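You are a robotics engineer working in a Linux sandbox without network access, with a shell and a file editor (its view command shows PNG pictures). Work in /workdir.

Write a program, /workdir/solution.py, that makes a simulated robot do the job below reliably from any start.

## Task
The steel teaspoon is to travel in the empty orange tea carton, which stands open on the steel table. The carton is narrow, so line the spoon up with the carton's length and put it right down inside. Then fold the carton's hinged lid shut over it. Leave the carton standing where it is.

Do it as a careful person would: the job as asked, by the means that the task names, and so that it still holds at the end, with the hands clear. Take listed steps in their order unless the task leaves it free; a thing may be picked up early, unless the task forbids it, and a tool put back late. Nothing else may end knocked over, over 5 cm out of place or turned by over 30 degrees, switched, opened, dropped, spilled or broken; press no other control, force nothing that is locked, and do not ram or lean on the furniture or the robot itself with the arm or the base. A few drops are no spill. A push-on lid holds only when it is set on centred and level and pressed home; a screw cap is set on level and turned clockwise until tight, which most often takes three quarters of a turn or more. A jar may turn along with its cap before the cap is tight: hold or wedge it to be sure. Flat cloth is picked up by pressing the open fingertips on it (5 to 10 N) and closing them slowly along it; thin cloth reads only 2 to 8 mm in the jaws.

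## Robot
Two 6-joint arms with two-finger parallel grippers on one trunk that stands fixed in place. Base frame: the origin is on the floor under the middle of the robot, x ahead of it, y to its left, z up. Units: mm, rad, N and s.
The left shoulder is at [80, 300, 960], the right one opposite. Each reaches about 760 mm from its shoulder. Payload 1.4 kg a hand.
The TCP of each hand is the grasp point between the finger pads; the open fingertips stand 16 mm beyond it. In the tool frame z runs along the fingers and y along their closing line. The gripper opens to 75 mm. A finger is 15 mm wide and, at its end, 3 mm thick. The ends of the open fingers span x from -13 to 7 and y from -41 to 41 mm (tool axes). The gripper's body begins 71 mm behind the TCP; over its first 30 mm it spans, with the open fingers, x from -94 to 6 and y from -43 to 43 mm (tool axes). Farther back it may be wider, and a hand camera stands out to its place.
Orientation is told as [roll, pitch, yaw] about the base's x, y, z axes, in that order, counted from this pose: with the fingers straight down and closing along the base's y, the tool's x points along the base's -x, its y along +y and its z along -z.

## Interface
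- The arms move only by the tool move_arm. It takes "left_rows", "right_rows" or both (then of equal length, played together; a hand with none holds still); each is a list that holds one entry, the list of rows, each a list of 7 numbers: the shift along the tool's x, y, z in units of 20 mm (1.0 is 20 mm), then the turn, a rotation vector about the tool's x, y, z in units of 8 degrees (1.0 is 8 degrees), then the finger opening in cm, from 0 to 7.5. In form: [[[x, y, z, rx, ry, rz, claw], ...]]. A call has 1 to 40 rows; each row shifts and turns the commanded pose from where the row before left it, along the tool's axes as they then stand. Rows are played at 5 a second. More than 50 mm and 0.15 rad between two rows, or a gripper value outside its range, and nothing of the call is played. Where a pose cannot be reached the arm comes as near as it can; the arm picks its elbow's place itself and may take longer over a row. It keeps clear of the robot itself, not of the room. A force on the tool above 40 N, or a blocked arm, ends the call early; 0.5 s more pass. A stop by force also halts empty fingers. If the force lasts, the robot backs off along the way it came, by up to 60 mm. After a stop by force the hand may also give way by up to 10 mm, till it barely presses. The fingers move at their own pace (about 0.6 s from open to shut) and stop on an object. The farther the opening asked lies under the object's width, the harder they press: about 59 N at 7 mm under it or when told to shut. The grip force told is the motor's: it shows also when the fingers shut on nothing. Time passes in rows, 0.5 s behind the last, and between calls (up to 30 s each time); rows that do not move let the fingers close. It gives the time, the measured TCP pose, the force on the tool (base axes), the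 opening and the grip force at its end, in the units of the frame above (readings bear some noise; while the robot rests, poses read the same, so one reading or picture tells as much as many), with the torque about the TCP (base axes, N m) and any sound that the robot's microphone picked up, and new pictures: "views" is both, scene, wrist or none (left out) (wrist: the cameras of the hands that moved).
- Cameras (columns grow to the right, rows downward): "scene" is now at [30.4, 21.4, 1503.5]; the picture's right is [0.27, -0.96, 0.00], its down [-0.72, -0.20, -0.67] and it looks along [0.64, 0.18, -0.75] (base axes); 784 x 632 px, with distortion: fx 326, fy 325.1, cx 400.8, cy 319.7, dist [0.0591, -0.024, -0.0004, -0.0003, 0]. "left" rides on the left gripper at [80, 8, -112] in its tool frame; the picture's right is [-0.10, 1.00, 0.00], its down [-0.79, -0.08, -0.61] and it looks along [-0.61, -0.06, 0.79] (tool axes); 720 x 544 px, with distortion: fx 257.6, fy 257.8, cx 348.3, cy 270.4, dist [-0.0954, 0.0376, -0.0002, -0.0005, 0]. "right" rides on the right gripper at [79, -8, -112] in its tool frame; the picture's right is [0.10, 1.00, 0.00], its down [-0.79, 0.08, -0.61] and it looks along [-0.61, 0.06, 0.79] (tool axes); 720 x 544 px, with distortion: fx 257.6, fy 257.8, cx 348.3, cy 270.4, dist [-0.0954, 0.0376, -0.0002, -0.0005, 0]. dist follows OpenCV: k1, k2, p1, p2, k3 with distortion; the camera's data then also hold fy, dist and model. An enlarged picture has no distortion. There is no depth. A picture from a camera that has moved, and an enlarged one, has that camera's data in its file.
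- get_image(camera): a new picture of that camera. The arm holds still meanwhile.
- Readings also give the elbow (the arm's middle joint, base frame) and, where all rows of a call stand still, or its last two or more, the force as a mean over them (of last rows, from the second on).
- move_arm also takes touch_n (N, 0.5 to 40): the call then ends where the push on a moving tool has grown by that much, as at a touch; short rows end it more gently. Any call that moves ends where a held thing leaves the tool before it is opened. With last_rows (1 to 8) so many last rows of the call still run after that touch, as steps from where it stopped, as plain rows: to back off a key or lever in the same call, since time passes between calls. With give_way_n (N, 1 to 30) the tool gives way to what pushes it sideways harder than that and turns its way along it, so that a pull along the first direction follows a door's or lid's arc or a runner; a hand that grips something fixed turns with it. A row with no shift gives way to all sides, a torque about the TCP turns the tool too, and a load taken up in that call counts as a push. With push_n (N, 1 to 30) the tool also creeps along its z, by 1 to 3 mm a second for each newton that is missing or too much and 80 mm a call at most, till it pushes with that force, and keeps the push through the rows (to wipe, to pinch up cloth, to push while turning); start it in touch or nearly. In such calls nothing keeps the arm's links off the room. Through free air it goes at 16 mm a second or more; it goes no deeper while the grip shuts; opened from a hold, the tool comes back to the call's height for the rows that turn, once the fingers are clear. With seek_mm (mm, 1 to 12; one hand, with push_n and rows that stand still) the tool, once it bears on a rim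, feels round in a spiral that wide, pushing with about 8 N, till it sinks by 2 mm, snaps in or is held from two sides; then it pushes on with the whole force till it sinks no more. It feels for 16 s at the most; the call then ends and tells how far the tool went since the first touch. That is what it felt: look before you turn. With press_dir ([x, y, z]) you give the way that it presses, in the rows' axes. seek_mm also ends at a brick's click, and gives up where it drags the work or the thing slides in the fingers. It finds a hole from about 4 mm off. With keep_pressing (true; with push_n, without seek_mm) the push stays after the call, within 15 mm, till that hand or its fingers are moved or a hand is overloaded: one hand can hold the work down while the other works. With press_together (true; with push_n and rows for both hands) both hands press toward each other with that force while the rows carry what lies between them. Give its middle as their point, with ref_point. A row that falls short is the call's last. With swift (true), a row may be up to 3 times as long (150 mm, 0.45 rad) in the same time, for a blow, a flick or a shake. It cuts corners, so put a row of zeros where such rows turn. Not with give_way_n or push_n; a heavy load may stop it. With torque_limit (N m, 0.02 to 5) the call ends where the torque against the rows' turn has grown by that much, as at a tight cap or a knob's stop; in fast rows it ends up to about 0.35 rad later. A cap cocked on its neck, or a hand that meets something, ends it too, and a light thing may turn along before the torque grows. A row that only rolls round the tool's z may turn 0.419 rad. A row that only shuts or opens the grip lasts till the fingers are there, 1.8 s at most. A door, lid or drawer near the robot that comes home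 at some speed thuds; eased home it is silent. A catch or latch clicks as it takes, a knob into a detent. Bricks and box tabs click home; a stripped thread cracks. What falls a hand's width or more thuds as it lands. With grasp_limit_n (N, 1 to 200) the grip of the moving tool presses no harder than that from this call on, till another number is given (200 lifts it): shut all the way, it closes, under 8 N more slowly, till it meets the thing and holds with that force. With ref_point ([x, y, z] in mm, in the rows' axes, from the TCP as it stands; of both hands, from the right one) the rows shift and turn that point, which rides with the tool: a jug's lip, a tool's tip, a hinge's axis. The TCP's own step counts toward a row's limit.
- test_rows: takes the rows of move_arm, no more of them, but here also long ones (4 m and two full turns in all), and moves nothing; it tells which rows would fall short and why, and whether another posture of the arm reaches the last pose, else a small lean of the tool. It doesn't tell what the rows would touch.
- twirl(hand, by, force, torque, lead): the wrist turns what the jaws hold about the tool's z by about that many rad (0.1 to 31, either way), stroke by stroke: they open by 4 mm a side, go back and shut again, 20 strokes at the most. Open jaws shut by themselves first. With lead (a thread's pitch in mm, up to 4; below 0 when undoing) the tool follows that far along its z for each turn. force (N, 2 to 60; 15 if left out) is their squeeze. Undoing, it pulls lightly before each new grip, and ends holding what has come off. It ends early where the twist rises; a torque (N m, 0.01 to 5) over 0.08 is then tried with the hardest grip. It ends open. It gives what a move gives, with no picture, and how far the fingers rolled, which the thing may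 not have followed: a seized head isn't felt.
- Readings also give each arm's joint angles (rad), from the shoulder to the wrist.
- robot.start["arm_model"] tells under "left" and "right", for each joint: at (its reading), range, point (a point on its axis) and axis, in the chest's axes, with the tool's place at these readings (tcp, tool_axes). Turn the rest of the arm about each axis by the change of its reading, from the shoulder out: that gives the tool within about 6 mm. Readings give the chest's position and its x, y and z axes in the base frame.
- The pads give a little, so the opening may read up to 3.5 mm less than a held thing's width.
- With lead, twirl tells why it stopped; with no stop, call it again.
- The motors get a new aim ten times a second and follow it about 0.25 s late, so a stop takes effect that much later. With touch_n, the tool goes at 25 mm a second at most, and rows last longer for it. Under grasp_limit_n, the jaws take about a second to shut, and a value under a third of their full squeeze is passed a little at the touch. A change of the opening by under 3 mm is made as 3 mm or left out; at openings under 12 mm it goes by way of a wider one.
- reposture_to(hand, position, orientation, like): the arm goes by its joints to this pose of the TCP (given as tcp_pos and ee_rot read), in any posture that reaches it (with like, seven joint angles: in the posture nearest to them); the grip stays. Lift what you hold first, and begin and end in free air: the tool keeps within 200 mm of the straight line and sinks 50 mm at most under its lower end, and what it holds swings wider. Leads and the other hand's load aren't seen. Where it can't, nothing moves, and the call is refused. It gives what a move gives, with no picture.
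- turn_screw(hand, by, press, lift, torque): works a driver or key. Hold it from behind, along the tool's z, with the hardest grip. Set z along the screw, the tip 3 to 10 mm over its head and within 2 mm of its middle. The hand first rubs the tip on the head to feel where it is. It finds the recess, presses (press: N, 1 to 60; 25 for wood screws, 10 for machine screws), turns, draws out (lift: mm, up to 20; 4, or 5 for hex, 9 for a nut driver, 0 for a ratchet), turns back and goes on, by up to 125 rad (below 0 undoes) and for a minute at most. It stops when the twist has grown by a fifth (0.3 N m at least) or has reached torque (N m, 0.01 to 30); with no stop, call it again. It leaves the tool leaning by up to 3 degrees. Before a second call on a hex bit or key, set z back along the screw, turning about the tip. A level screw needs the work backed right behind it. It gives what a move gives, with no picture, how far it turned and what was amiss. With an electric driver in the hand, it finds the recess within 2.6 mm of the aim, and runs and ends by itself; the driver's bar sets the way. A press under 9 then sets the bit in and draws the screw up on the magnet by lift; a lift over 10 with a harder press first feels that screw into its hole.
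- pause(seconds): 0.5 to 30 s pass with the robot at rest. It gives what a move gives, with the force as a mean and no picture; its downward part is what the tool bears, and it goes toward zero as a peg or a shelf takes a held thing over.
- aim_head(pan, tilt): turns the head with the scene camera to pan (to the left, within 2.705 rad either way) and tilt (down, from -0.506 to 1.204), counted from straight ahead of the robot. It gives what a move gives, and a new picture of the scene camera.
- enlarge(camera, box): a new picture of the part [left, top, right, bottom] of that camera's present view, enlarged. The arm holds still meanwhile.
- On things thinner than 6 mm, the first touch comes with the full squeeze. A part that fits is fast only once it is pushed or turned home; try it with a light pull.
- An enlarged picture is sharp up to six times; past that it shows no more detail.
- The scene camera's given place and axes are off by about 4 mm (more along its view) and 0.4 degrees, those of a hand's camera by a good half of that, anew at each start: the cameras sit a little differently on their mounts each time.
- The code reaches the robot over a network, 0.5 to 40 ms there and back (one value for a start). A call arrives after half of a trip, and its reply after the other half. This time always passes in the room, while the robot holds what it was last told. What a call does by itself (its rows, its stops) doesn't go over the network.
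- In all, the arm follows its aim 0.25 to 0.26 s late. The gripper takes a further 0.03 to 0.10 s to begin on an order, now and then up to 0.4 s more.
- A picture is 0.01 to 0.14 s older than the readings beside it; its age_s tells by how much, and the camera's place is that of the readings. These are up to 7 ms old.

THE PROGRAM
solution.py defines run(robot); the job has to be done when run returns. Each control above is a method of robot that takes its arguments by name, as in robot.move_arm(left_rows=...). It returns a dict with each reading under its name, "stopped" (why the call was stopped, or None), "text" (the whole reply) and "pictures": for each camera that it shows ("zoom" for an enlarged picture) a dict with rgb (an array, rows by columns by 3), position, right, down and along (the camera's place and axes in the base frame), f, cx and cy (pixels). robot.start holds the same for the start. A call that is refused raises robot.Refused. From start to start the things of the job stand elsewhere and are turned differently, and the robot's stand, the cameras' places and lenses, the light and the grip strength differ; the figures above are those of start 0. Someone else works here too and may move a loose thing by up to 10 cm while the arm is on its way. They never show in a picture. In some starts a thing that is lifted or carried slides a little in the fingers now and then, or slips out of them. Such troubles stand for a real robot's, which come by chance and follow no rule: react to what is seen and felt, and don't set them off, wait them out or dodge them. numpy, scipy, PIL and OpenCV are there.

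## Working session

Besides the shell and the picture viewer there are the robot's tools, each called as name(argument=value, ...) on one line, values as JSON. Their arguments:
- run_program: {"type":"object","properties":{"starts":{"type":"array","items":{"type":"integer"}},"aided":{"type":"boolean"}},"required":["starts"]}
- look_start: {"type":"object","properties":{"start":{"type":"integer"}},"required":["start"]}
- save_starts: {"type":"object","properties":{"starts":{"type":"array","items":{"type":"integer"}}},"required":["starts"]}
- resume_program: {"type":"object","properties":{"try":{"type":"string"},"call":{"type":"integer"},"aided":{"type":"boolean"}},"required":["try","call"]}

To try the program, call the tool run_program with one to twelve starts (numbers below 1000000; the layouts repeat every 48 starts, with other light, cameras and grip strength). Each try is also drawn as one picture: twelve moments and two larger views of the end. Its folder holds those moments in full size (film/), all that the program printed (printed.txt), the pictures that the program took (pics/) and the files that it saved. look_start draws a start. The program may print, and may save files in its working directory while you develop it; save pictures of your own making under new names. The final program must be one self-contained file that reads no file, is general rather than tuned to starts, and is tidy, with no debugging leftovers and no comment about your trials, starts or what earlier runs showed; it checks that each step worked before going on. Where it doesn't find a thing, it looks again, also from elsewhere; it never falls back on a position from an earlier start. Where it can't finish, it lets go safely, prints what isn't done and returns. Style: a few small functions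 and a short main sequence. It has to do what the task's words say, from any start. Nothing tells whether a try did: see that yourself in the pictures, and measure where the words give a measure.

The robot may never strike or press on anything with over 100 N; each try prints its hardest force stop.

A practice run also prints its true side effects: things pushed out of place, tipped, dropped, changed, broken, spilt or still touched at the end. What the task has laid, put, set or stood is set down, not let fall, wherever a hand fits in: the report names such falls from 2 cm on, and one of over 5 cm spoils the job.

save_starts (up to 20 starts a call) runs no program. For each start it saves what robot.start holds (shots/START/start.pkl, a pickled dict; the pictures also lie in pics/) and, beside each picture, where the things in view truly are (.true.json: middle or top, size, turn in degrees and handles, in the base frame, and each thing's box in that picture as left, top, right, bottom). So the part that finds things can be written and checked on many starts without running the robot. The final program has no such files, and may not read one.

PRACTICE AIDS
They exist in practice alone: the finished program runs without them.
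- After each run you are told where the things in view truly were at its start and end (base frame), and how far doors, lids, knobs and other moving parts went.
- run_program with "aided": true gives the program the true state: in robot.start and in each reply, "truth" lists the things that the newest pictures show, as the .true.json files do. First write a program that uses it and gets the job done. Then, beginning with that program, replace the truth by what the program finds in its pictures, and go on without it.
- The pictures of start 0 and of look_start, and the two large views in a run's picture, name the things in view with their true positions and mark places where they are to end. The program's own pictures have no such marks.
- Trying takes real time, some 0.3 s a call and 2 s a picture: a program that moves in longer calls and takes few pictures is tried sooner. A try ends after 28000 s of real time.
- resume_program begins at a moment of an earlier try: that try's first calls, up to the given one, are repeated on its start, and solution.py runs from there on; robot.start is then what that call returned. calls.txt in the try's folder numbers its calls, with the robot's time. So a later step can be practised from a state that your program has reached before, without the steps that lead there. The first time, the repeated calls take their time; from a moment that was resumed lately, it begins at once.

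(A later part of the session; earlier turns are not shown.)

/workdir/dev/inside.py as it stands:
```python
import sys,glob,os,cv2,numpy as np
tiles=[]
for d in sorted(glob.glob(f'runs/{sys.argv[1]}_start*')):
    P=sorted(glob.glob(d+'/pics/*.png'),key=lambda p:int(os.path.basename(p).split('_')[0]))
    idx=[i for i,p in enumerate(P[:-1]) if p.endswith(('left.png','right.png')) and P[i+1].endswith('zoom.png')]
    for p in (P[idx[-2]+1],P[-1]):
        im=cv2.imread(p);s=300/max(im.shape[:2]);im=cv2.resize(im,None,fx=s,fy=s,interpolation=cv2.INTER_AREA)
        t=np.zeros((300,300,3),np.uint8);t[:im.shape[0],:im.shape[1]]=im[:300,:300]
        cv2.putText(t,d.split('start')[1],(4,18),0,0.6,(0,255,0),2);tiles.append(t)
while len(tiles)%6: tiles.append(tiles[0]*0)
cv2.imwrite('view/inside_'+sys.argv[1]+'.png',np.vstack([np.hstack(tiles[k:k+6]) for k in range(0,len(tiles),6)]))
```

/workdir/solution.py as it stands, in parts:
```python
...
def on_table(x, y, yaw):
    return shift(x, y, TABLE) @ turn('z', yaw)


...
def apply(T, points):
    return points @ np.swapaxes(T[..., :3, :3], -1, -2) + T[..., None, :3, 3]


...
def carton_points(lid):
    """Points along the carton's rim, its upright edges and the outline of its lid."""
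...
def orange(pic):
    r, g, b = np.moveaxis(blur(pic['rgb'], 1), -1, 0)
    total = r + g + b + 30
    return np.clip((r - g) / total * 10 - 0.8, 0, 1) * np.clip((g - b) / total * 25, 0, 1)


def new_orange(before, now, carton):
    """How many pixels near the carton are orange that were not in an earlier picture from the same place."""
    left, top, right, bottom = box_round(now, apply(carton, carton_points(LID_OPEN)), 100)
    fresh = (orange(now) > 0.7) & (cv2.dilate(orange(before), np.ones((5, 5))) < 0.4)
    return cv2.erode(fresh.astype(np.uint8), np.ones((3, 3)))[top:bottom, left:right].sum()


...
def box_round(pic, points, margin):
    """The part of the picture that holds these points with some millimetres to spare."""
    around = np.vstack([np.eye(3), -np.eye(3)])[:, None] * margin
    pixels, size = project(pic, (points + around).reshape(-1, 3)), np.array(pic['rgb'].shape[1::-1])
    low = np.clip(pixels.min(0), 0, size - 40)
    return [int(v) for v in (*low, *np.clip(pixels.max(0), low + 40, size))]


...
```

View /workdir/view/inside_045.png

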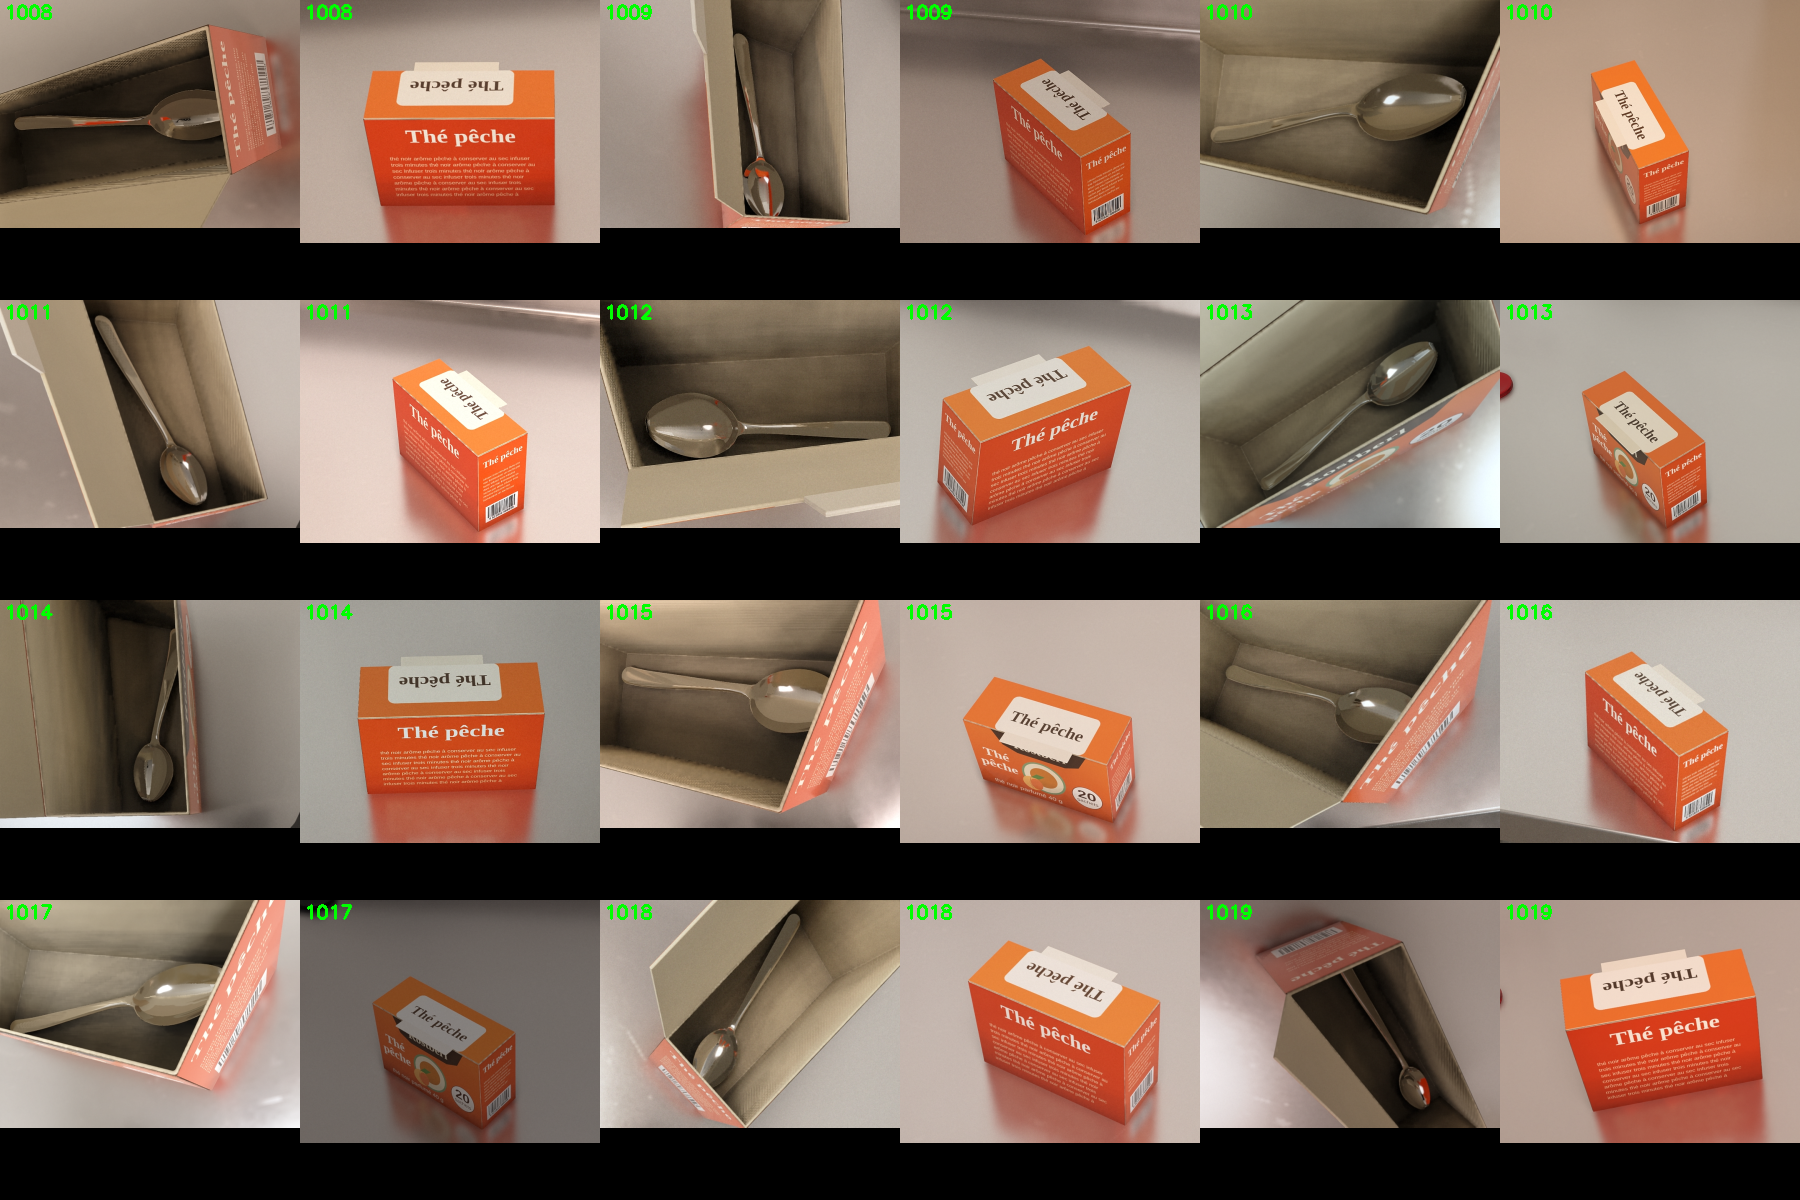

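run_program(starts=[1020,1021,1022,1023,1024,1025,1026,1027,1028,1029,1030,1031])

```text
start 1020: the program ran to its end; ended at 351 s after 220 calls; force stops 0; side effects: none; picture: runs/046_start1020/film.png
truly, at the start (base frame, mm): teaspoon middle [642.0, -133.0, 911.0], turned 36.0 degrees; tea box middle [494.0, -1.0, 954.0], turned 31.0 degrees; tea box lid middle [475.0, 31.0, 1036.0], turned to 105.0 degrees (shut 0.0, open 105.0); silver drive wheel middle [270.0, 543.0, 953.0], turned to 0.0 degrees (shut 0.0, open 360.0); can opener head middle [245.0, 543.0, 917.0], slid to -0.0 (shut 0.0, open 100.0); red jar lid middle [548.0, 374.0, 907.0], turned -90.0 degrees
truly, at the end (base frame, mm): tea box middle [494.0, -1.0, 954.0], turned 31.0 degrees; tea box lid middle [496.0, -3.0, 1005.0], turned to -0.0 degrees (shut 0.0, open 105.0); silver drive wheel middle [270.0, 543.0, 953.0], turned to 0.0 degrees (shut 0.0, open 360.0); red jar lid middle [548.0, 374.0, 907.0], turned -90.0 degrees; can opener head middle [245.0, 543.0, 917.0], slid to -0.0 (shut 0.0, open 100.0)
truly, parts that move: tea box lid turns from 0 (shut) to 105 (open) degrees: 105 at the start, 0 to 105 on the way, -0 at the end; silver drive wheel turns from 0 (shut) to 360 (open) degrees: 0 at the start, 0 to 0 on the way, 0 at the end; can opener head slides from 0 (shut) to 100 (open) mm: -0 at the start, -0 to -0 on the way, -0 at the end; can opener crank turns from 0 (shut) to 360 (open) degrees: 0 at the start, 0 to 0 on the way, 0 at the end

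start 1021: the program ran to its end; ended at 427 s after 258 calls; force stops 0; side effects: none; picture: runs/046_start1021/film.png
truly, at the start (base frame, mm): teaspoon middle [737.0, -118.0, 911.0], turned 106.0 degrees; tea box middle [587.0, 118.0, 954.0], turned -91.0 degrees; tea box lid middle [624.0, 117.0, 1036.0], turned to 105.0 degrees (shut 0.0, open 105.0); red jar lid middle [699.0, 400.0, 907.0], turned -90.0 degrees; can opener head middle [445.0, 643.0, 917.0], slid to -0.0 (shut 0.0, open 100.0); can opener crank middle [353.0, 643.0, 1017.0], turned to 0.0 degrees (shut 0.0, open 360.0)
truly, at the end (base frame, mm): teaspoon middle [592.0, 122.0, 916.0], turned -76.0 degrees; tea box middle [593.0, 119.0, 954.0], turned -91.0 degrees; tea box lid middle [590.0, 118.0, 1005.0], turned to -0.0 degrees (shut 0.0, open 105.0); can opener crank middle [353.0, 643.0, 1017.0], turned to 0.0 degrees (shut 0.0, open 360.0); can opener head middle [445.0, 643.0, 917.0], slid to -0.0 (shut 0.0, open 100.0)
truly, parts that move: tea box lid turns from 0 (shut) to 105 (open) degrees: 105 at the start, -0 to 105 on the way, -0 at the end; can opener head slides from 0 (shut) to 100 (open) mm: -0 at the start, -0 to -0 on the way, -0 at the end; can opener crank turns from 0 (shut) to 360 (open) degrees: 0 at the start, 0 to 0 on the way, 0 at the end; silver drive wheel turns from 0 (shut) to 360 (open) degrees: 0 at the start, 0 to 0 on the way, 0 at the end; silver roller arm slides from 0 (shut) to 3 (open) mm: -0 at the start, -0 to -0 on the way, -0 at the end; silver roller turns from 0 (shut) to 360 (open) degrees: 0 at the start, 0 to 0 on the way, 0 at the end

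start 1022: the program ran to its end; ended at 252 s after 160 calls; force stops 0; side effects: none; picture: runs/046_start1022/film.png
truly, at the start (base frame, mm): teaspoon middle [489.0, -83.0, 911.0], turned -19.0 degrees; tea box middle [639.0, 249.0, 954.0], turned -76.0 degrees; tea box lid middle [675.0, 258.0, 1036.0], turned to 105.0 degrees (shut 0.0, open 105.0); can opener head middle [295.0, 643.0, 917.0], slid to -0.0 (shut 0.0, open 100.0); red jar lid middle [598.0, 516.0, 907.0], turned -90.0 degrees; can opener crank middle [203.0, 643.0, 1017.0], turned to 0.0 degrees (shut 0.0, open 360.0)
truly, at the end (base frame, mm): teaspoon middle [642.0, 249.0, 915.0], turned 113.0 degrees; tea box middle [640.0, 248.0, 954.0], turned -75.0 degrees; tea box lid middle [637.0, 247.0, 1005.0], turned to -0.0 degrees (shut 0.0, open 105.0); can opener crank middle [203.0, 643.0, 1017.0], turned to 0.0 degrees (shut 0.0, open 360.0); can opener head middle [295.0, 643.0, 917.0], slid to -0.0 (shut 0.0, open 100.0); red jar lid middle [598.0, 516.0, 907.0], turned -90.0 degrees
truly, parts that move: tea box lid turns from 0 (shut) to 105 (open) degrees: 105 at the start, -0 to 105 on the way, -0 at the end; can opener head slides from 0 (shut) to 100 (open) mm: -0 at the start, -0 to -0 on the way, -0 at the end; can opener crank turns from 0 (shut) to 360 (open) degrees: 0 at the start, 0 to 0 on the way, 0 at the end

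start 1023: the program ran to its end; ended at 702 s after 444 calls; force stops 0; side effects: none; picture: runs/046_start1023/film.png
truly, at the start (base frame, mm): teaspoon middle [575.0, -138.0, 911.0], turned -103.0 degrees; tea box middle [471.0, 168.0, 954.0], turned -169.0 degrees; tea box lid middle [478.0, 131.0, 1036.0], turned to 105.0 degrees (shut 0.0, open 105.0); red jar lid middle [507.0, 350.0, 907.0], turned -90.0 degrees; silver drive wheel middle [270.0, 593.0, 953.0], turned to 0.0 degrees (shut 0.0, open 360.0); can opener head middle [245.0, 593.0, 917.0], slid to -0.0 (shut 0.0, open 100.0)
truly, at the end (base frame, mm): teaspoon middle [475.0, 177.0, 915.0], turned -159.0 degrees; tea box middle [473.0, 169.0, 954.0], turned -169.0 degrees; tea box lid middle [472.0, 172.0, 1005.0], turned to -0.0 degrees (shut 0.0, open 105.0); red jar lid middle [507.0, 350.0, 907.0], turned -90.0 degrees; can opener crank middle [153.0, 593.0, 1017.0], turned to 0.0 degrees (shut 0.0, open 360.0); can opener head middle [245.0, 593.0, 917.0], slid to -0.0 (shut 0.0, open 100.0)
truly, parts that move: tea box lid turns from 0 (shut) to 105 (open) degrees: 105 at the start, -0 to 105 on the way, -0 at the end; silver drive wheel turns from 0 (shut) to 360 (open) degrees: 0 at the start, 0 to 0 on the way, 0 at the end; can opener head slides from 0 (shut) to 100 (open) mm: -0 at the start, -0 to -0 on the way, -0 at the end; can opener crank turns from 0 (shut) to 360 (open) degrees: 0 at the start, 0 to 0 on the way, 0 at the end

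start 1024: the program ran to its end; ended at 330 s after 201 calls; force stops 0; side effects: none; picture: runs/046_start1024/film.png
truly, at the start (base frame, mm): teaspoon middle [619.0, -24.0, 911.0], turned 81.0 degrees; tea box middle [490.0, 32.0, 954.0], turned -172.0 degrees; tea box lid middle [494.0, -5.0, 1036.0], turned to 105.0 degrees (shut 0.0, open 105.0); red jar lid middle [598.0, 338.0, 907.0], turned -90.0 degrees; can opener crank middle [203.0, 693.0, 1017.0], turned to 0.0 degrees (shut 0.0, open 360.0)
truly, at the end (base frame, mm): teaspoon middle [497.0, 25.0, 915.0], turned 178.0 degrees; tea box middle [493.0, 32.0, 954.0], turned -172.0 degrees; tea box lid middle [492.0, 35.0, 1005.0], turned to -0.0 degrees (shut 0.0, open 105.0); red jar lid middle [598.0, 338.0, 907.0], turned -90.0 degrees; can opener crank middle [203.0, 693.0, 1017.0], turned to 0.0 degrees (shut 0.0, open 360.0)
truly, parts that move: tea box lid turns from 0 (shut) to 105 (open) degrees: 105 at the start, -0 to 105 on the way, -0 at the end; can opener crank turns from 0 (shut) to 360 (open) degrees: 0 at the start, 0 to 0 on the way, 0 at the end; can opener head slides from 0 (shut) to 100 (open) mm: -0 at the start, -0 to -0 on the way, -0 at the end

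start 1025: the program ran to its end; ended at 254 s after 156 calls; force stops 0; side effects: none; picture: runs/046_start1025/film.png
truly, at the start (base frame, mm): teaspoon middle [580.0, -127.0, 911.0], turned 28.0 degrees; tea box middle [761.0, 46.0, 954.0], turned 151.0 degrees; tea box lid middle [742.0, 14.0, 1036.0], turned to 105.0 degrees (shut 0.0, open 105.0); can opener head middle [245.0, 593.0, 917.0], slid to -0.0 (shut 0.0, open 100.0); red jar lid middle [668.0, 350.0, 907.0], turned -90.0 degrees
truly, at the end (base frame, mm): tea box middle [763.0, 44.0, 954.0], turned 151.0 degrees; tea box lid middle [764.0, 47.0, 1005.0], turned to -0.0 degrees (shut 0.0, open 105.0); silver drive wheel middle [270.0, 593.0, 953.0], turned to 0.0 degrees (shut 0.0, open 360.0); can opener head middle [245.0, 593.0, 917.0], slid to -0.0 (shut 0.0, open 100.0); red jar lid middle [668.0, 350.0, 907.0], turned -90.0 degrees
truly, parts that move: tea box lid turns from 0 (shut) to 105 (open) degrees: 105 at the start, -0 to 105 on the way, -0 at the end; can opener head slides from 0 (shut) to 100 (open) mm: -0 at the start, -0 to -0 on the way, -0 at the end; can opener crank turns from 0 (shut) to 360 (open) degrees: 0 at the start, 0 to 0 on the way, 0 at the end; silver drive wheel turns from 0 (shut) to 360 (open) degrees: 0 at the start, 0 to 0 on the way, 0 at the end

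start 1026: the program ran to its end; ended at 358 s after 227 calls; force stops 0; side effects: none; picture: runs/046_start1026/film.png
truly, at the start (base frame, mm): teaspoon middle [492.0, 1.0, 911.0], turned -48.0 degrees; tea box middle [416.0, 179.0, 954.0], turned -55.0 degrees; tea box lid middle [447.0, 200.0, 1036.0], turned to 105.0 degrees (shut 0.0, open 105.0); can opener head middle [245.0, 643.0, 917.0], slid to -0.0 (shut 0.0, open 100.0)
truly, at the end (base frame, mm): teaspoon middle [425.0, 188.0, 915.0], turned -63.0 degrees; tea box middle [416.0, 179.0, 954.0], turned -54.0 degrees; tea box lid middle [414.0, 177.0, 1005.0], turned to -0.0 degrees (shut 0.0, open 105.0); red jar lid middle [548.0, 505.0, 907.0], turned -90.0 degrees; can opener crank middle [153.0, 643.0, 1017.0], turned to 0.0 degrees (shut 0.0, open 360.0); silver drive wheel middle [270.0, 643.0, 953.0], turned to 0.0 degrees (shut 0.0, open 360.0); can opener head middle [245.0, 643.0, 917.0], slid to -0.0 (shut 0.0, open 100.0)
truly, parts that move: tea box lid turns from 0 (shut) to 105 (open) degrees: 105 at the start, -0 to 105 on the way, -0 at the end; can opener head slides from 0 (shut) to 100 (open) mm: -0 at the start, -0 to -0 on the way, -0 at the end; can opener crank turns from 0 (shut) to 360 (open) degrees: 0 at the start, 0 to 0 on the way, 0 at the end; silver drive wheel turns from 0 (shut) to 360 (open) degrees: 0 at the start, 0 to 0 on the way, 0 at the end

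start 1027: the program ran to its end; ended at 195 s after 126 calls; force stops 0; side effects: none; picture: runs/046_start1027/film.png
truly, at the start (base frame, mm): teaspoon middle [474.0, -210.0, 911.0], turned -124.0 degrees; tea box middle [573.0, 195.0, 954.0], turned -154.0 degrees; tea box lid middle [589.0, 161.0, 1036.0], turned to 105.0 degrees (shut 0.0, open 105.0); red jar lid middle [592.0, 400.0, 907.0], turned -90.0 degrees; can opener head middle [245.0, 643.0, 917.0], slid to -0.0 (shut 0.0, open 100.0)
truly, at the end (base frame, mm): teaspoon middle [583.0, 190.0, 915.0], turned -165.0 degrees; tea box middle [577.0, 197.0, 954.0], turned -154.0 degrees; tea box lid middle [575.0, 199.0, 1005.0], turned to -0.0 degrees (shut 0.0, open 105.0); red jar lid middle [592.0, 400.0, 907.0], turned -90.0 degrees; silver drive wheel middle [270.0, 643.0, 953.0], turned to 0.0 degrees (shut 0.0, open 360.0); can opener crank middle [153.0, 643.0, 1017.0], turned to 0.0 degrees (shut 0.0, open 360.0); can opener head middle [245.0, 643.0, 917.0], slid to -0.0 (shut 0.0, open 100.0)
truly, parts that move: tea box lid turns from 0 (shut) to 105 (open) degrees: 105 at the start, -0 to 105 on the way, -0 at the end; can opener head slides from 0 (shut) to 100 (open) mm: -0 at the start, -0 to -0 on the way, -0 at the end; silver drive wheel turns from 0 (shut) to 360 (open) degrees: 0 at the start, 0 to 0 on the way, 0 at the end; can opener crank turns from 0 (shut) to 360 (open) degrees: 0 at the start, 0 to 0 on the way, 0 at the end; silver roller arm slides from 0 (shut) to 3 (open) mm: -0 at the start, -0 to -0 on the way, -0 at the end; silver roller turns from 0 (shut) to 360 (open) degrees: 0 at the start, 0 to 0 on the way, 0 at the end

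start 1028: the program ran to its end; ended at 191 s after 125 calls; force stops 0; side effects: none; picture: runs/046_start1028/film.png
truly, at the start (base frame, mm): teaspoon middle [456.0, -234.0, 911.0], turned 57.0 degrees; tea box middle [531.0, -30.0, 954.0], turned -7.0 degrees; tea box lid middle [536.0, 7.0, 1036.0], turned to 105.0 degrees (shut 0.0, open 105.0); red jar lid middle [548.0, 339.0, 907.0], turned -90.0 degrees; can opener head middle [245.0, 643.0, 917.0], slid to -0.0 (shut 0.0, open 100.0)
truly, at the end (base frame, mm): tea box middle [530.0, -31.0, 954.0], turned -7.0 degrees; tea box lid middle [530.0, -34.0, 1005.0], turned to -0.0 degrees (shut 0.0, open 105.0); red jar lid middle [548.0, 339.0, 907.0], turned -90.0 degrees
truly, parts that move: tea box lid turns from 0 (shut) to 105 (open) degrees: 105 at the start, -0 to 105 on the way, -0 at the end; can opener head slides from 0 (shut) to 100 (open) mm: -0 at the start, -0 to -0 on the way, -0 at the end; can opener crank turns from 0 (shut) to 360 (open) degrees: 0 at the start, 0 to 0 on the way, 0 at the end

start 1029: the program ran to its end; ended at 322 s after 199 calls; force stops 0; side effects: none; picture: runs/046_start1029/film.png
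truly, at the start (base frame, mm): teaspoon middle [495.0, -163.0, 911.0], turned -125.0 degrees; tea box middle [725.0, 6.0, 954.0], turned 139.0 degrees; tea box lid middle [700.0, -22.0, 1036.0], turned to 105.0 degrees (shut 0.0, open 105.0); red jar lid middle [628.0, 400.0, 907.0], turned -90.0 degrees; can opener head middle [245.0, 643.0, 917.0], slid to -0.0 (shut 0.0, open 100.0)
truly, at the end (base frame, mm): teaspoon middle [734.0, 8.0, 915.0], turned 151.0 degrees; tea box middle [727.0, 5.0, 954.0], turned 139.0 degrees; tea box lid middle [728.0, 8.0, 1005.0], turned to -0.0 degrees (shut 0.0, open 105.0); red jar lid middle [628.0, 400.0, 907.0], turned -90.0 degrees; can opener head middle [245.0, 643.0, 917.0], slid to -0.0 (shut 0.0, open 100.0)
truly, parts that move: tea box lid turns from 0 (shut) to 105 (open) degrees: 105 at the start, -0 to 105 on the way, -0 at the end; can opener head slides from 0 (shut) to 100 (open) mm: -0 at the start, -0 to -0 on the way, -0 at the end; silver drive wheel turns from 0 (shut) to 360 (open) degrees: 0 at the start, 0 to 0 on the way, 0 at the end; can opener crank turns from 0 (shut) to 360 (open) degrees: 0 at the start, 0 to 0 on the way, 0 at the end

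start 1030: the program ran to its end; ended at 313 s after 191 calls; force stops 0; side effects: none; picture: runs/046_start1030/film.png
truly, at the start (base frame, mm): teaspoon middle [686.0, -66.0, 911.0], turned -103.0 degrees; tea box middle [573.0, 191.0, 954.0], turned -57.0 degrees; tea box lid middle [604.0, 211.0, 1036.0], turned to 105.0 degrees (shut 0.0, open 105.0); red jar lid middle [598.0, 407.0, 907.0], turned -90.0 degrees; can opener crank middle [203.0, 693.0, 1017.0], turned to 0.0 degrees (shut 0.0, open 360.0)
truly, at the end (base frame, mm): tea box middle [574.0, 189.0, 954.0], turned -57.0 degrees; tea box lid middle [572.0, 187.0, 1005.0], turned to -0.0 degrees (shut 0.0, open 105.0); red jar lid middle [598.0, 407.0, 907.0], turned -90.0 degrees; can opener crank middle [203.0, 693.0, 1017.0], turned to 0.0 degrees (shut 0.0, open 360.0)
truly, parts that move: tea box lid turns from 0 (shut) to 105 (open) degrees: 105 at the start, -0 to 105 on the way, -0 at the end; can opener crank turns from 0 (shut) to 360 (open) degrees: 0 at the start, 0 to 0 on the way, 0 at the end

start 1031: the program ran to its end; ended at 298 s after 179 calls; force stops 0; side effects: none; picture: runs/046_start1031/film.png
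truly, at the start (base frame, mm): teaspoon middle [498.0, -189.0, 911.0], turned -40.0 degrees; tea box middle [581.0, 154.0, 954.0], turned -143.0 degrees; tea box lid middle [603.0, 124.0, 1036.0], turned to 105.0 degrees (shut 0.0, open 105.0); red jar lid middle [506.0, 400.0, 907.0], turned -90.0 degrees; can opener head middle [345.0, 643.0, 917.0], slid to -0.0 (shut 0.0, open 100.0)
truly, at the end (base frame, mm): teaspoon middle [578.0, 158.0, 915.0], turned -131.0 degrees; tea box middle [578.0, 152.0, 954.0], turned -143.0 degrees; tea box lid middle [576.0, 154.0, 1005.0], turned to -0.0 degrees (shut 0.0, open 105.0); red jar lid middle [506.0, 400.0, 907.0], turned -90.0 degrees; can opener head middle [345.0, 643.0, 917.0], slid to -0.0 (shut 0.0, open 100.0)
truly, parts that move: tea box lid turns from 0 (shut) to 105 (open) degrees: 105 at the start, -0 to 105 on the way, -0 at the end; can opener head slides from 0 (shut) to 100 (open) mm: -0 at the start, -0 to -0 on the way, -0 at the end; can opener crank turns from 0 (shut) to 360 (open) degrees: 0 at the start, 0 to 0 on the way, 0 at the end; silver drive wheel turns from 0 (shut) to 360 (open) degrees: 0 at the start, 0 to 0 on the way, 0 at the end
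```

```bash
cd /workdir; cat runs/046_*/printed.txt; python dev/inside.py 046; head -12 runs/046_start1023/calls.txt
```

```text
1 2.3 s move_arm
2 4.9 s move_arm
3 4.9 s get_image
4 5.9 s enlarge
5 9.9 s move_arm
6 10.9 s pause
7 10.9 s get_image
8 11.2 s enlarge
9 17.2 s move_arm
10 18.2 s pause
11 18.2 s get_image
12 18.5 s enlarge
```

View /workdir/view/inside_046.png

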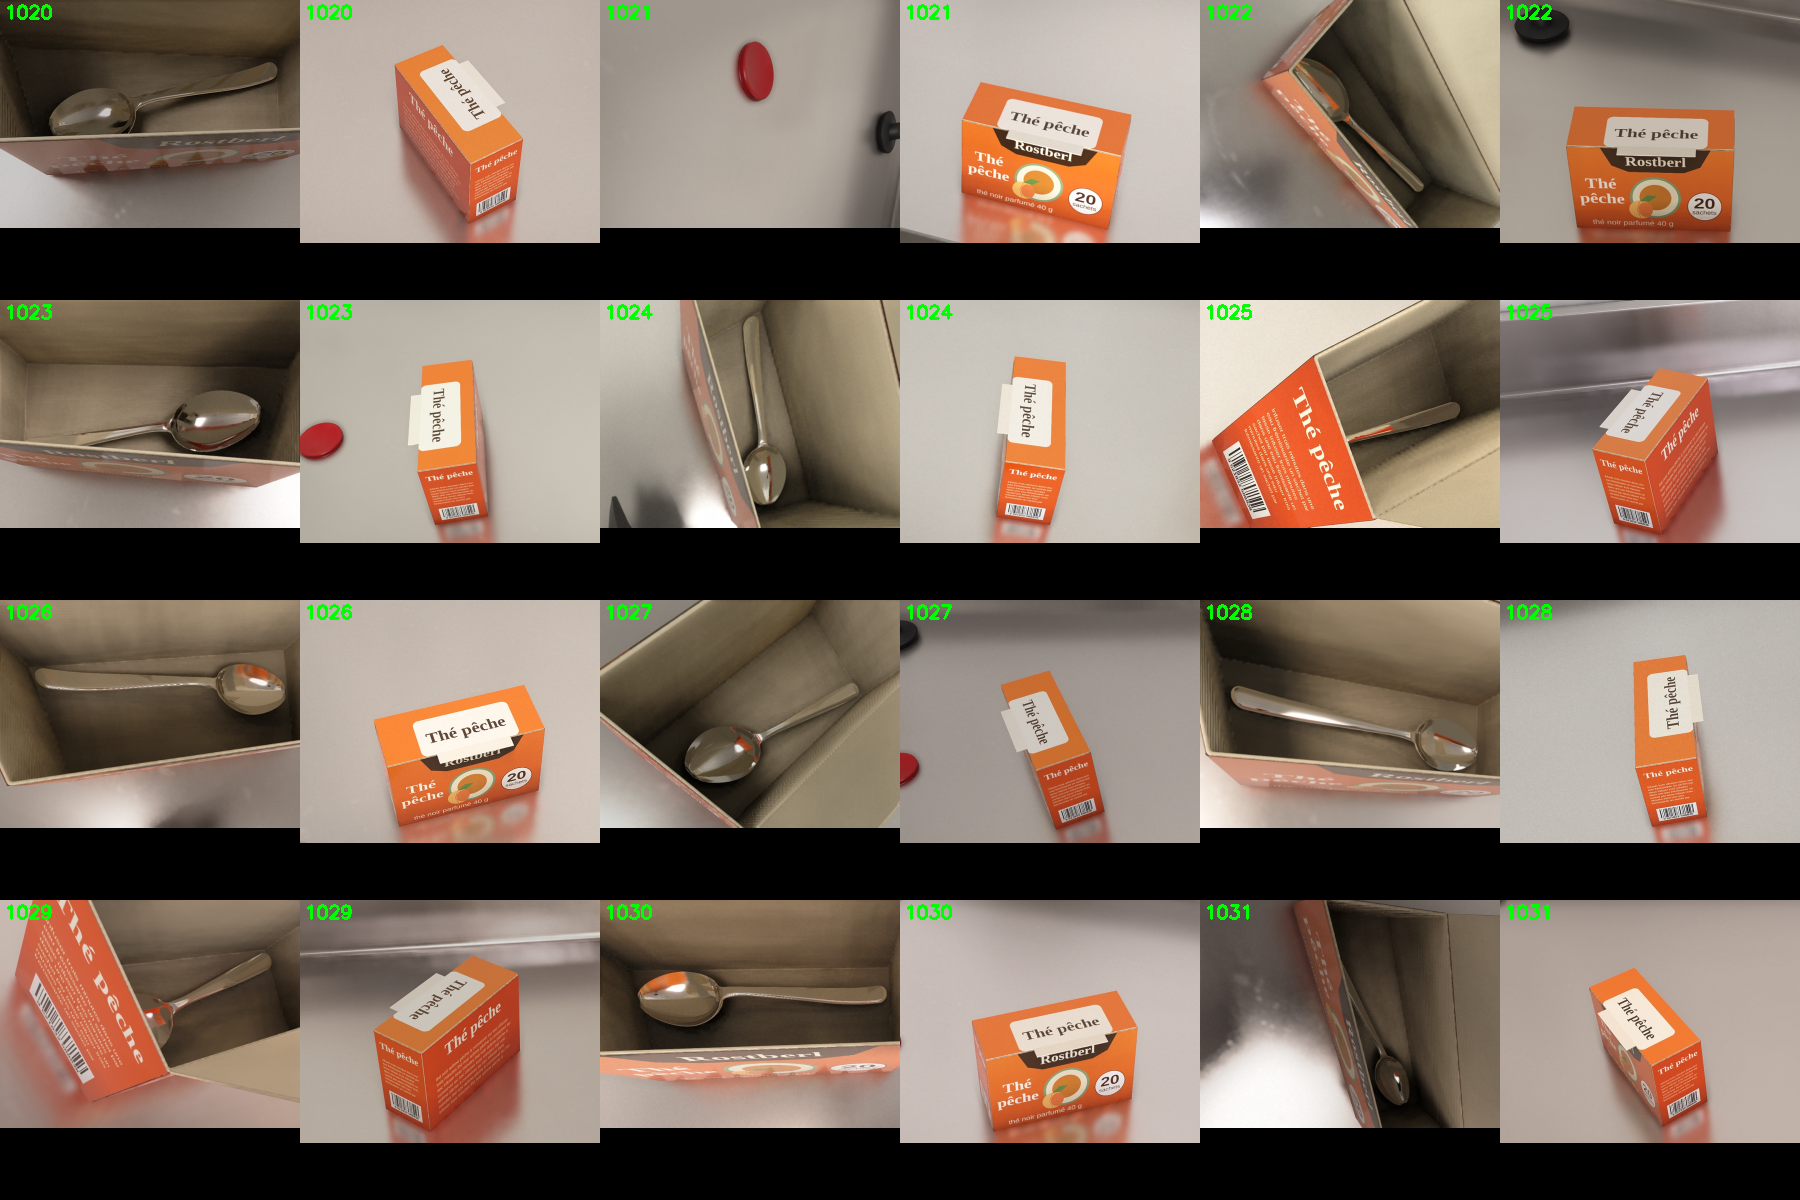

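View /workdir/runs/046_start1023/film.png

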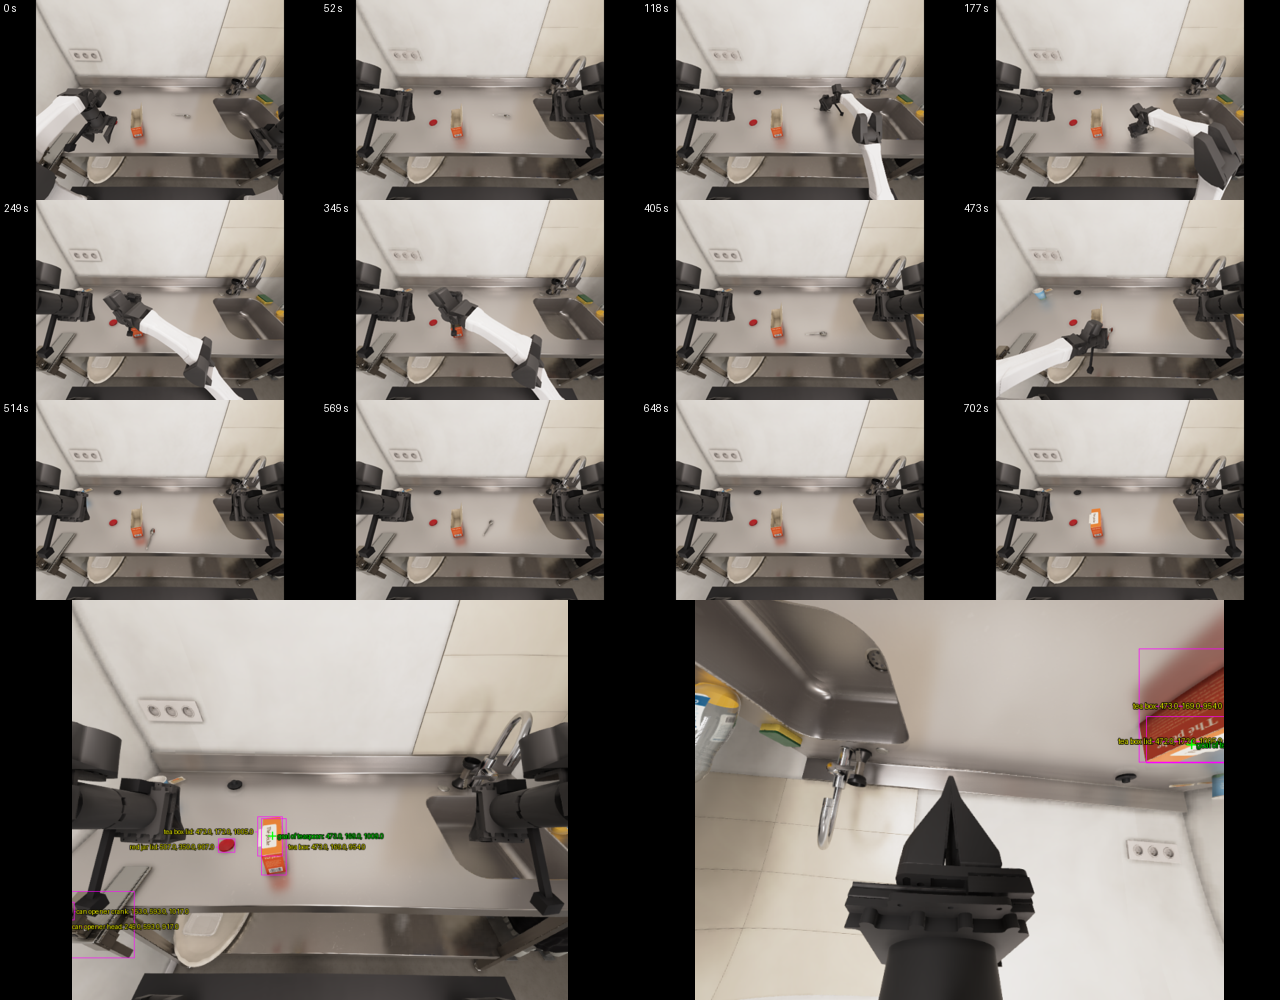

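```bash
cd /workdir; awk '$2>215 && $2<400' runs/046_start1023/calls.txt | tr '\n' ';' | sed 's/ s / /g; s/move_arm/mv/g; s/get_image/IMG/g'; echo; ls runs/046_start1023/pics/*.png | xargs -n1 basename | tr '\n' ' '; echo; ls runs/046_start1021/pics/*.png | xargs -n1 basename | tail -40| tr '\n' ' '; cat mont.py
```

```text
123 215.6 mv;124 216.5 mv;125 218.2 mv;126 219.5 mv;127 220.4 mv;128 221.4 mv;129 223.5 mv;130 225.6 mv;131 226.6 pause;132 226.6 IMG;133 226.6 enlarge;134 239.3 mv;135 240.3 pause;136 240.3 IMG;137 240.4 enlarge;138 246.9 pause;139 246.9 IMG;140 246.9 enlarge;141 248.1 pause;142 248.2 IMG;143 249.3 mv;144 249.3 IMG;145 250.4 mv;146 251.5 mv;147 252.6 mv;148 252.7 IMG;149 253.8 mv;150 254.9 mv;151 256.0 mv;152 256.0 IMG;153 257.1 mv;154 258.5 mv;155 259.8 mv;156 261.1 mv;157 262.4 mv;158 263.5 mv;159 265.2 mv;160 265.2 IMG;161 272.0 mv;162 273.7 mv;163 274.8 mv;164 275.7 mv;165 277.0 mv;166 277.9 mv;167 278.9 mv;168 280.0 mv;169 281.3 mv;170 283.4 mv;171 287.7 mv;172 287.7 IMG;173 287.8 enlarge;174 293.2 mv;175 294.2 pause;176 294.2 IMG;177 294.2 enlarge;178 298.4 mv;179 299.5 IMG;180 300.3 enlarge;181 309.5 mv;182 313.9 mv;183 314.9 pause;184 314.9 IMG;185 314.9 enlarge;186 316.6 mv;187 318.5 mv;188 320.2 mv;189 321.3 mv;190 322.4 mv;191 323.7 mv;192 324.6 mv;193 325.5 mv;194 326.4 mv;195 329.4 mv;196 331.7 mv;197 332.7 pause;198 332.7 IMG;199 332.7 enlarge;200 344.8 mv;201 345.8 pause;202 345.8 IMG;203 345.8 enlarge;204 347.1 pause;205 347.1 IMG;206 348.0 mv;207 348.0 IMG;208 349.4 mv;209 350.5 mv;210 351.6 mv;211 351.6 IMG;212 352.7 mv;213 353.9 mv;214 355.0 mv;215 355.0 IMG;216 356.1 mv;217 357.2 mv;218 358.3 mv;219 358.3 IMG;220 359.5 mv;221 360.8 mv;222 362.1 mv;223 363.4 mv;224 364.5 mv;225 365.8 mv;226 366.9 mv;227 368.1 mv;228 369.2 mv;229 370.9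 mv;230 370.9 IMG;231 377.4 mv;232 379.1 mv;233 380.3 mv;234 381.4 mv;235 382.7 mv;236 383.6 mv;237 384.5 mv;238 385.4 mv;239 386.5 mv;240 387.9 mv;241 390.0 mv;242 393.7 mv;243 393.7 IMG;244 393.7 enlarge;245 398.9 mv;246 399.9 pause;247 399.9 IMG;248 399.9 enlarge;
000_left.png 000_right.png 000_scene.png 003_scene.png 004_zoom.png 008_left.png 009_zoom.png 013_left.png 014_zoom.png 018_left.png 019_zoom.png 024_right.png 025_zoom.png 029_right.png 030_zoom.png 034_right.png 035_zoom.png 038_scene.png 039_zoom.png 040_scene.png 041_zoom.png 047_right.png 048_zoom.png 062_scene.png 063_zoom.png 064_scene.png 065_zoom.png 070_right.png 071_zoom.png 099_scene.png 100_zoom.png 101_scene.png 102_zoom.png 107_right.png 108_zoom.png 128_scene.png 129_zoom.png 130_scene.png 131_zoom.png 136_right.png 137_zoom.png 157_right.png 158_zoom.png 162_right.png 163_zoom.png 165_right.png 166_zoom.png 168_right.png 170_scene.png 174_scene.png 178_scene.png 186_scene.png 199_scene.png 200_zoom.png 203_right.png 204_zoom.png 206_scene.png 207_zoom.png 211_right.png 212_zoom.png 226_right.png 227_zoom.png 231_right.png 232_zoom.png 234_right.png 236_scene.png 240_scene.png 244_scene.png 248_scene.png 259_scene.png 273_scene.png 274_zoom.png 277_right.png 278_zoom.png 280_scene.png 281_zoom.png 285_right.png 286_zoom.png 299_right.png 300_zoom.png 303_scene.png 304_zoom.png 305_scene.png 306_zoom.png 310_left.png 311_zoom.png 328_scene.png 329_zoom.png 330_scene.png 331_zoom.png 332_zoom.png 333_zoom.png 337_right.png 338_zoom.png 340_scene.png 341_zoom.png 342_scene.png 343_zoom.png 344_zoom.png 345_zoom.png 349_left.png 350_zoom.png 366_left.png 367_scene.png 379_scene.png 380_zoom.png 381_scene.png 382_zoom.png 386_right.png 387_zoom.png 404_right.png 405_zoom.png 408_right.png 409_zoom.png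 411_right.png 412_zoom.png 414_scene.png 418_scene.png 422_scene.png 426_scene.png 438_scene.png 439_zoom.png 442_left.png 443_zoom.png 448_right.png 449_zoom.png 452_scene.png 458_zoom.png 461_zoom.png 464_zoom.png 477_scene.png 478_zoom.png 
204_zoom.png 205_zoom.png 206_zoom.png 211_left.png 212_zoom.png 213_zoom.png 214_zoom.png 215_zoom.png 216_zoom.png 221_right.png 222_zoom.png 223_zoom.png 224_zoom.png 225_zoom.png 226_zoom.png 231_left.png 232_zoom.png 233_zoom.png 234_zoom.png 235_zoom.png 236_zoom.png 241_right.png 242_zoom.png 243_zoom.png 244_zoom.png 245_zoom.png 246_zoom.png 250_left.png 251_zoom.png 252_zoom.png 254_zoom.png 255_zoom.png 256_zoom.png 261_left.png 265_scene.png 271_zoom.png 274_zoom.png 277_zoom.png 292_scene.png 293_zoom.png import sys
from PIL import Image, ImageDraw
out=sys.argv[1];cols=int(sys.argv[2]);w=int(sys.argv[3]);fs=sys.argv[4:]
ims=[Image.open(f).convert('RGB') for f in fs]
h=max(int(i.height*w/i.width) for i in ims)
M=Image.new('RGB',(cols*w,((len(ims)+cols-1)//cols)*h))
for k,(i,f) in enumerate(zip(ims,fs)):
    i=i.resize((w,int(i.height*w/i.width)),Image.LANCZOS);ImageDraw.Draw(i).text((4,4),'/'.join(f.split('/')[-3:]),fill=(0,0,255))
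    M.paste(i,((k%cols)*w,(k//cols)*h))
M.save(out)
```

```bash
cd /workdir; p=runs/046_start1023/pics; python mont.py view/a.png 4 450 $p/158_zoom.png $p/163_zoom.png $p/166_zoom.png $p/168_right.png $p/130_scene.png $p/170_scene.png $p/174_scene.png $p/178_scene.png $p/227_zoom.png $p/232_zoom.png $p/234_right.png $p/248_scene.png; p=runs/046_start1021/pics; ls $p/*.png | xargs -n1 basename | tail -62 | head -24 | tr '\n' ' '
```

```text
150_zoom.png 154_right.png 155_zoom.png 157_right.png 158_zoom.png 160_scene.png 164_scene.png 168_scene.png 172_scene.png 185_scene.png 186_zoom.png 189_left.png 190_zoom.png 192_scene.png 193_zoom.png 194_zoom.png 195_zoom.png 196_zoom.png 197_zoom.png 200_right.png 201_zoom.png 203_zoom.png 204_zoom.png 205_zoom.png 
```

View /workdir/view/a.png

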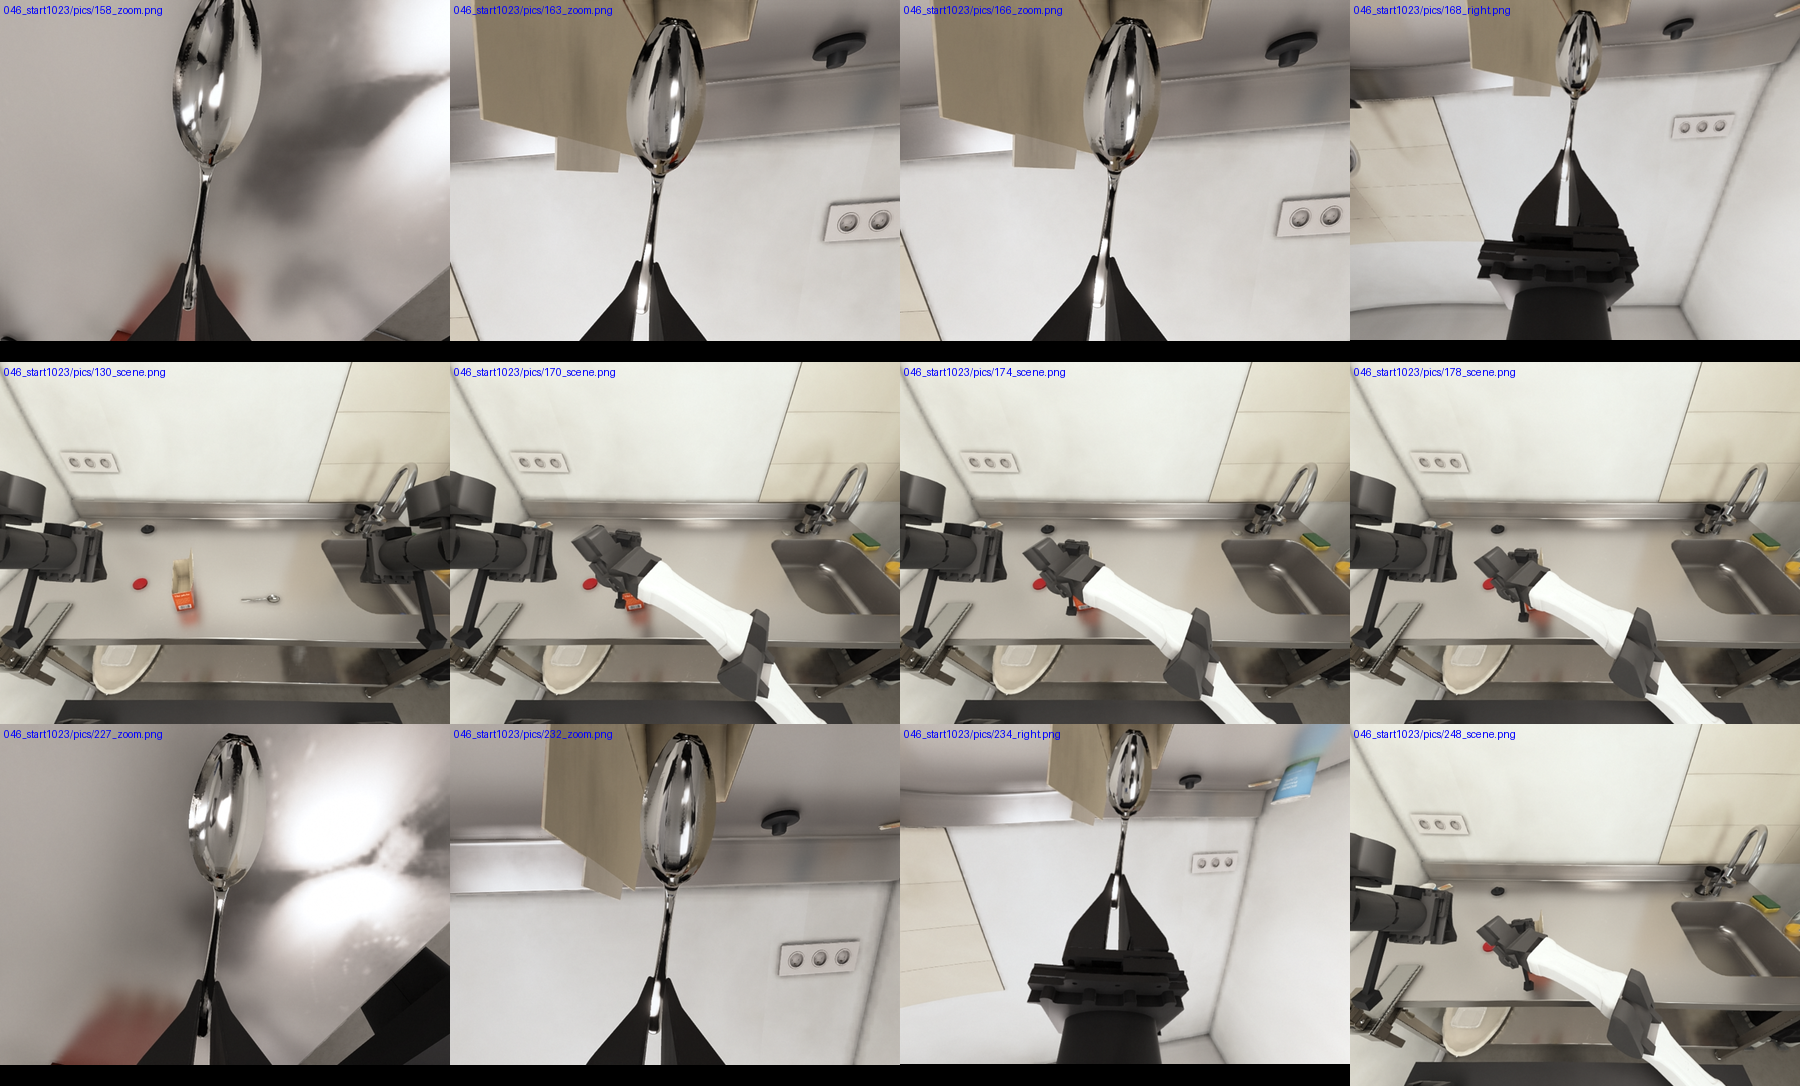

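```bash
cd /workdir; cat runs/046_start1023/pics/178_scene.json | head -c 900; echo; cat > dev/t_no.py <<'EOF'
import sys,json,glob,cv2,numpy as np
sys.path.insert(0,'/workdir')
from solution import *
def load(p):
    d=json.load(open(p[:-4]+'.json'));d={k:(np.array(v) if isinstance(v,list) else v) for k,v in d.items()};d['rgb']=cv2.imread(p)[...,::-1].copy()
    if 'f' not in d: d['f']=d['fx']
    return d
if __name__=='__main__':
    C=on_table(471,168,-169);p='runs/046_start1023/pics/%03d_scene.png';tiles=[]
    for a,bs in ((128,(170,174,178,186)),(199,(236,240,244,248))):
        A=load(p%a)
        for b in bs:
            B=load(p%b);print(a,b,new_orange(A,B,C))
            fresh=(orange(B)>0.7)&(cv2.dilate(orange(A),np.ones((5,5)))<0.4);fresh=cv2.erode(fresh.astype(np.uint8),np.ones((3,3)))
            l,t,r,bt=box_round(B,apply(C,carton_points(105)),100);im=B['rgb'][...,::-1].copy();im[fresh>0]=(0,255,0)
            tiles.append(cv2.resize(im[t:bt,l:r],(400,400),interpolation=cv2.INTER_NEAREST))
    cv2.imwrite('view/a.png',np.vstack([np.hstack(tiles[:4]),np.hstack(tiles[4:])]))
EOF
python dev/t_no.py
```

```text
{"position": [39.7, 0.5, 1515.0], "right": [0.0064, -1.0, 0.0], "down": [-0.6471, -0.0041, -0.7624], "along": [0.7624, 0.0049, -0.6471], "f": 331.0, "cx": 400.8, "cy": 319.7, "fy": 330.1, "dist": [0.0591, -0.024, -0.0004, -0.0003, 0], "model": "radial", "age_s": 0.036}
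128 170 0
128 174 0
128 178 54
128 186 0
199 236 0
199 240 0
199 244 0
199 248 73
```

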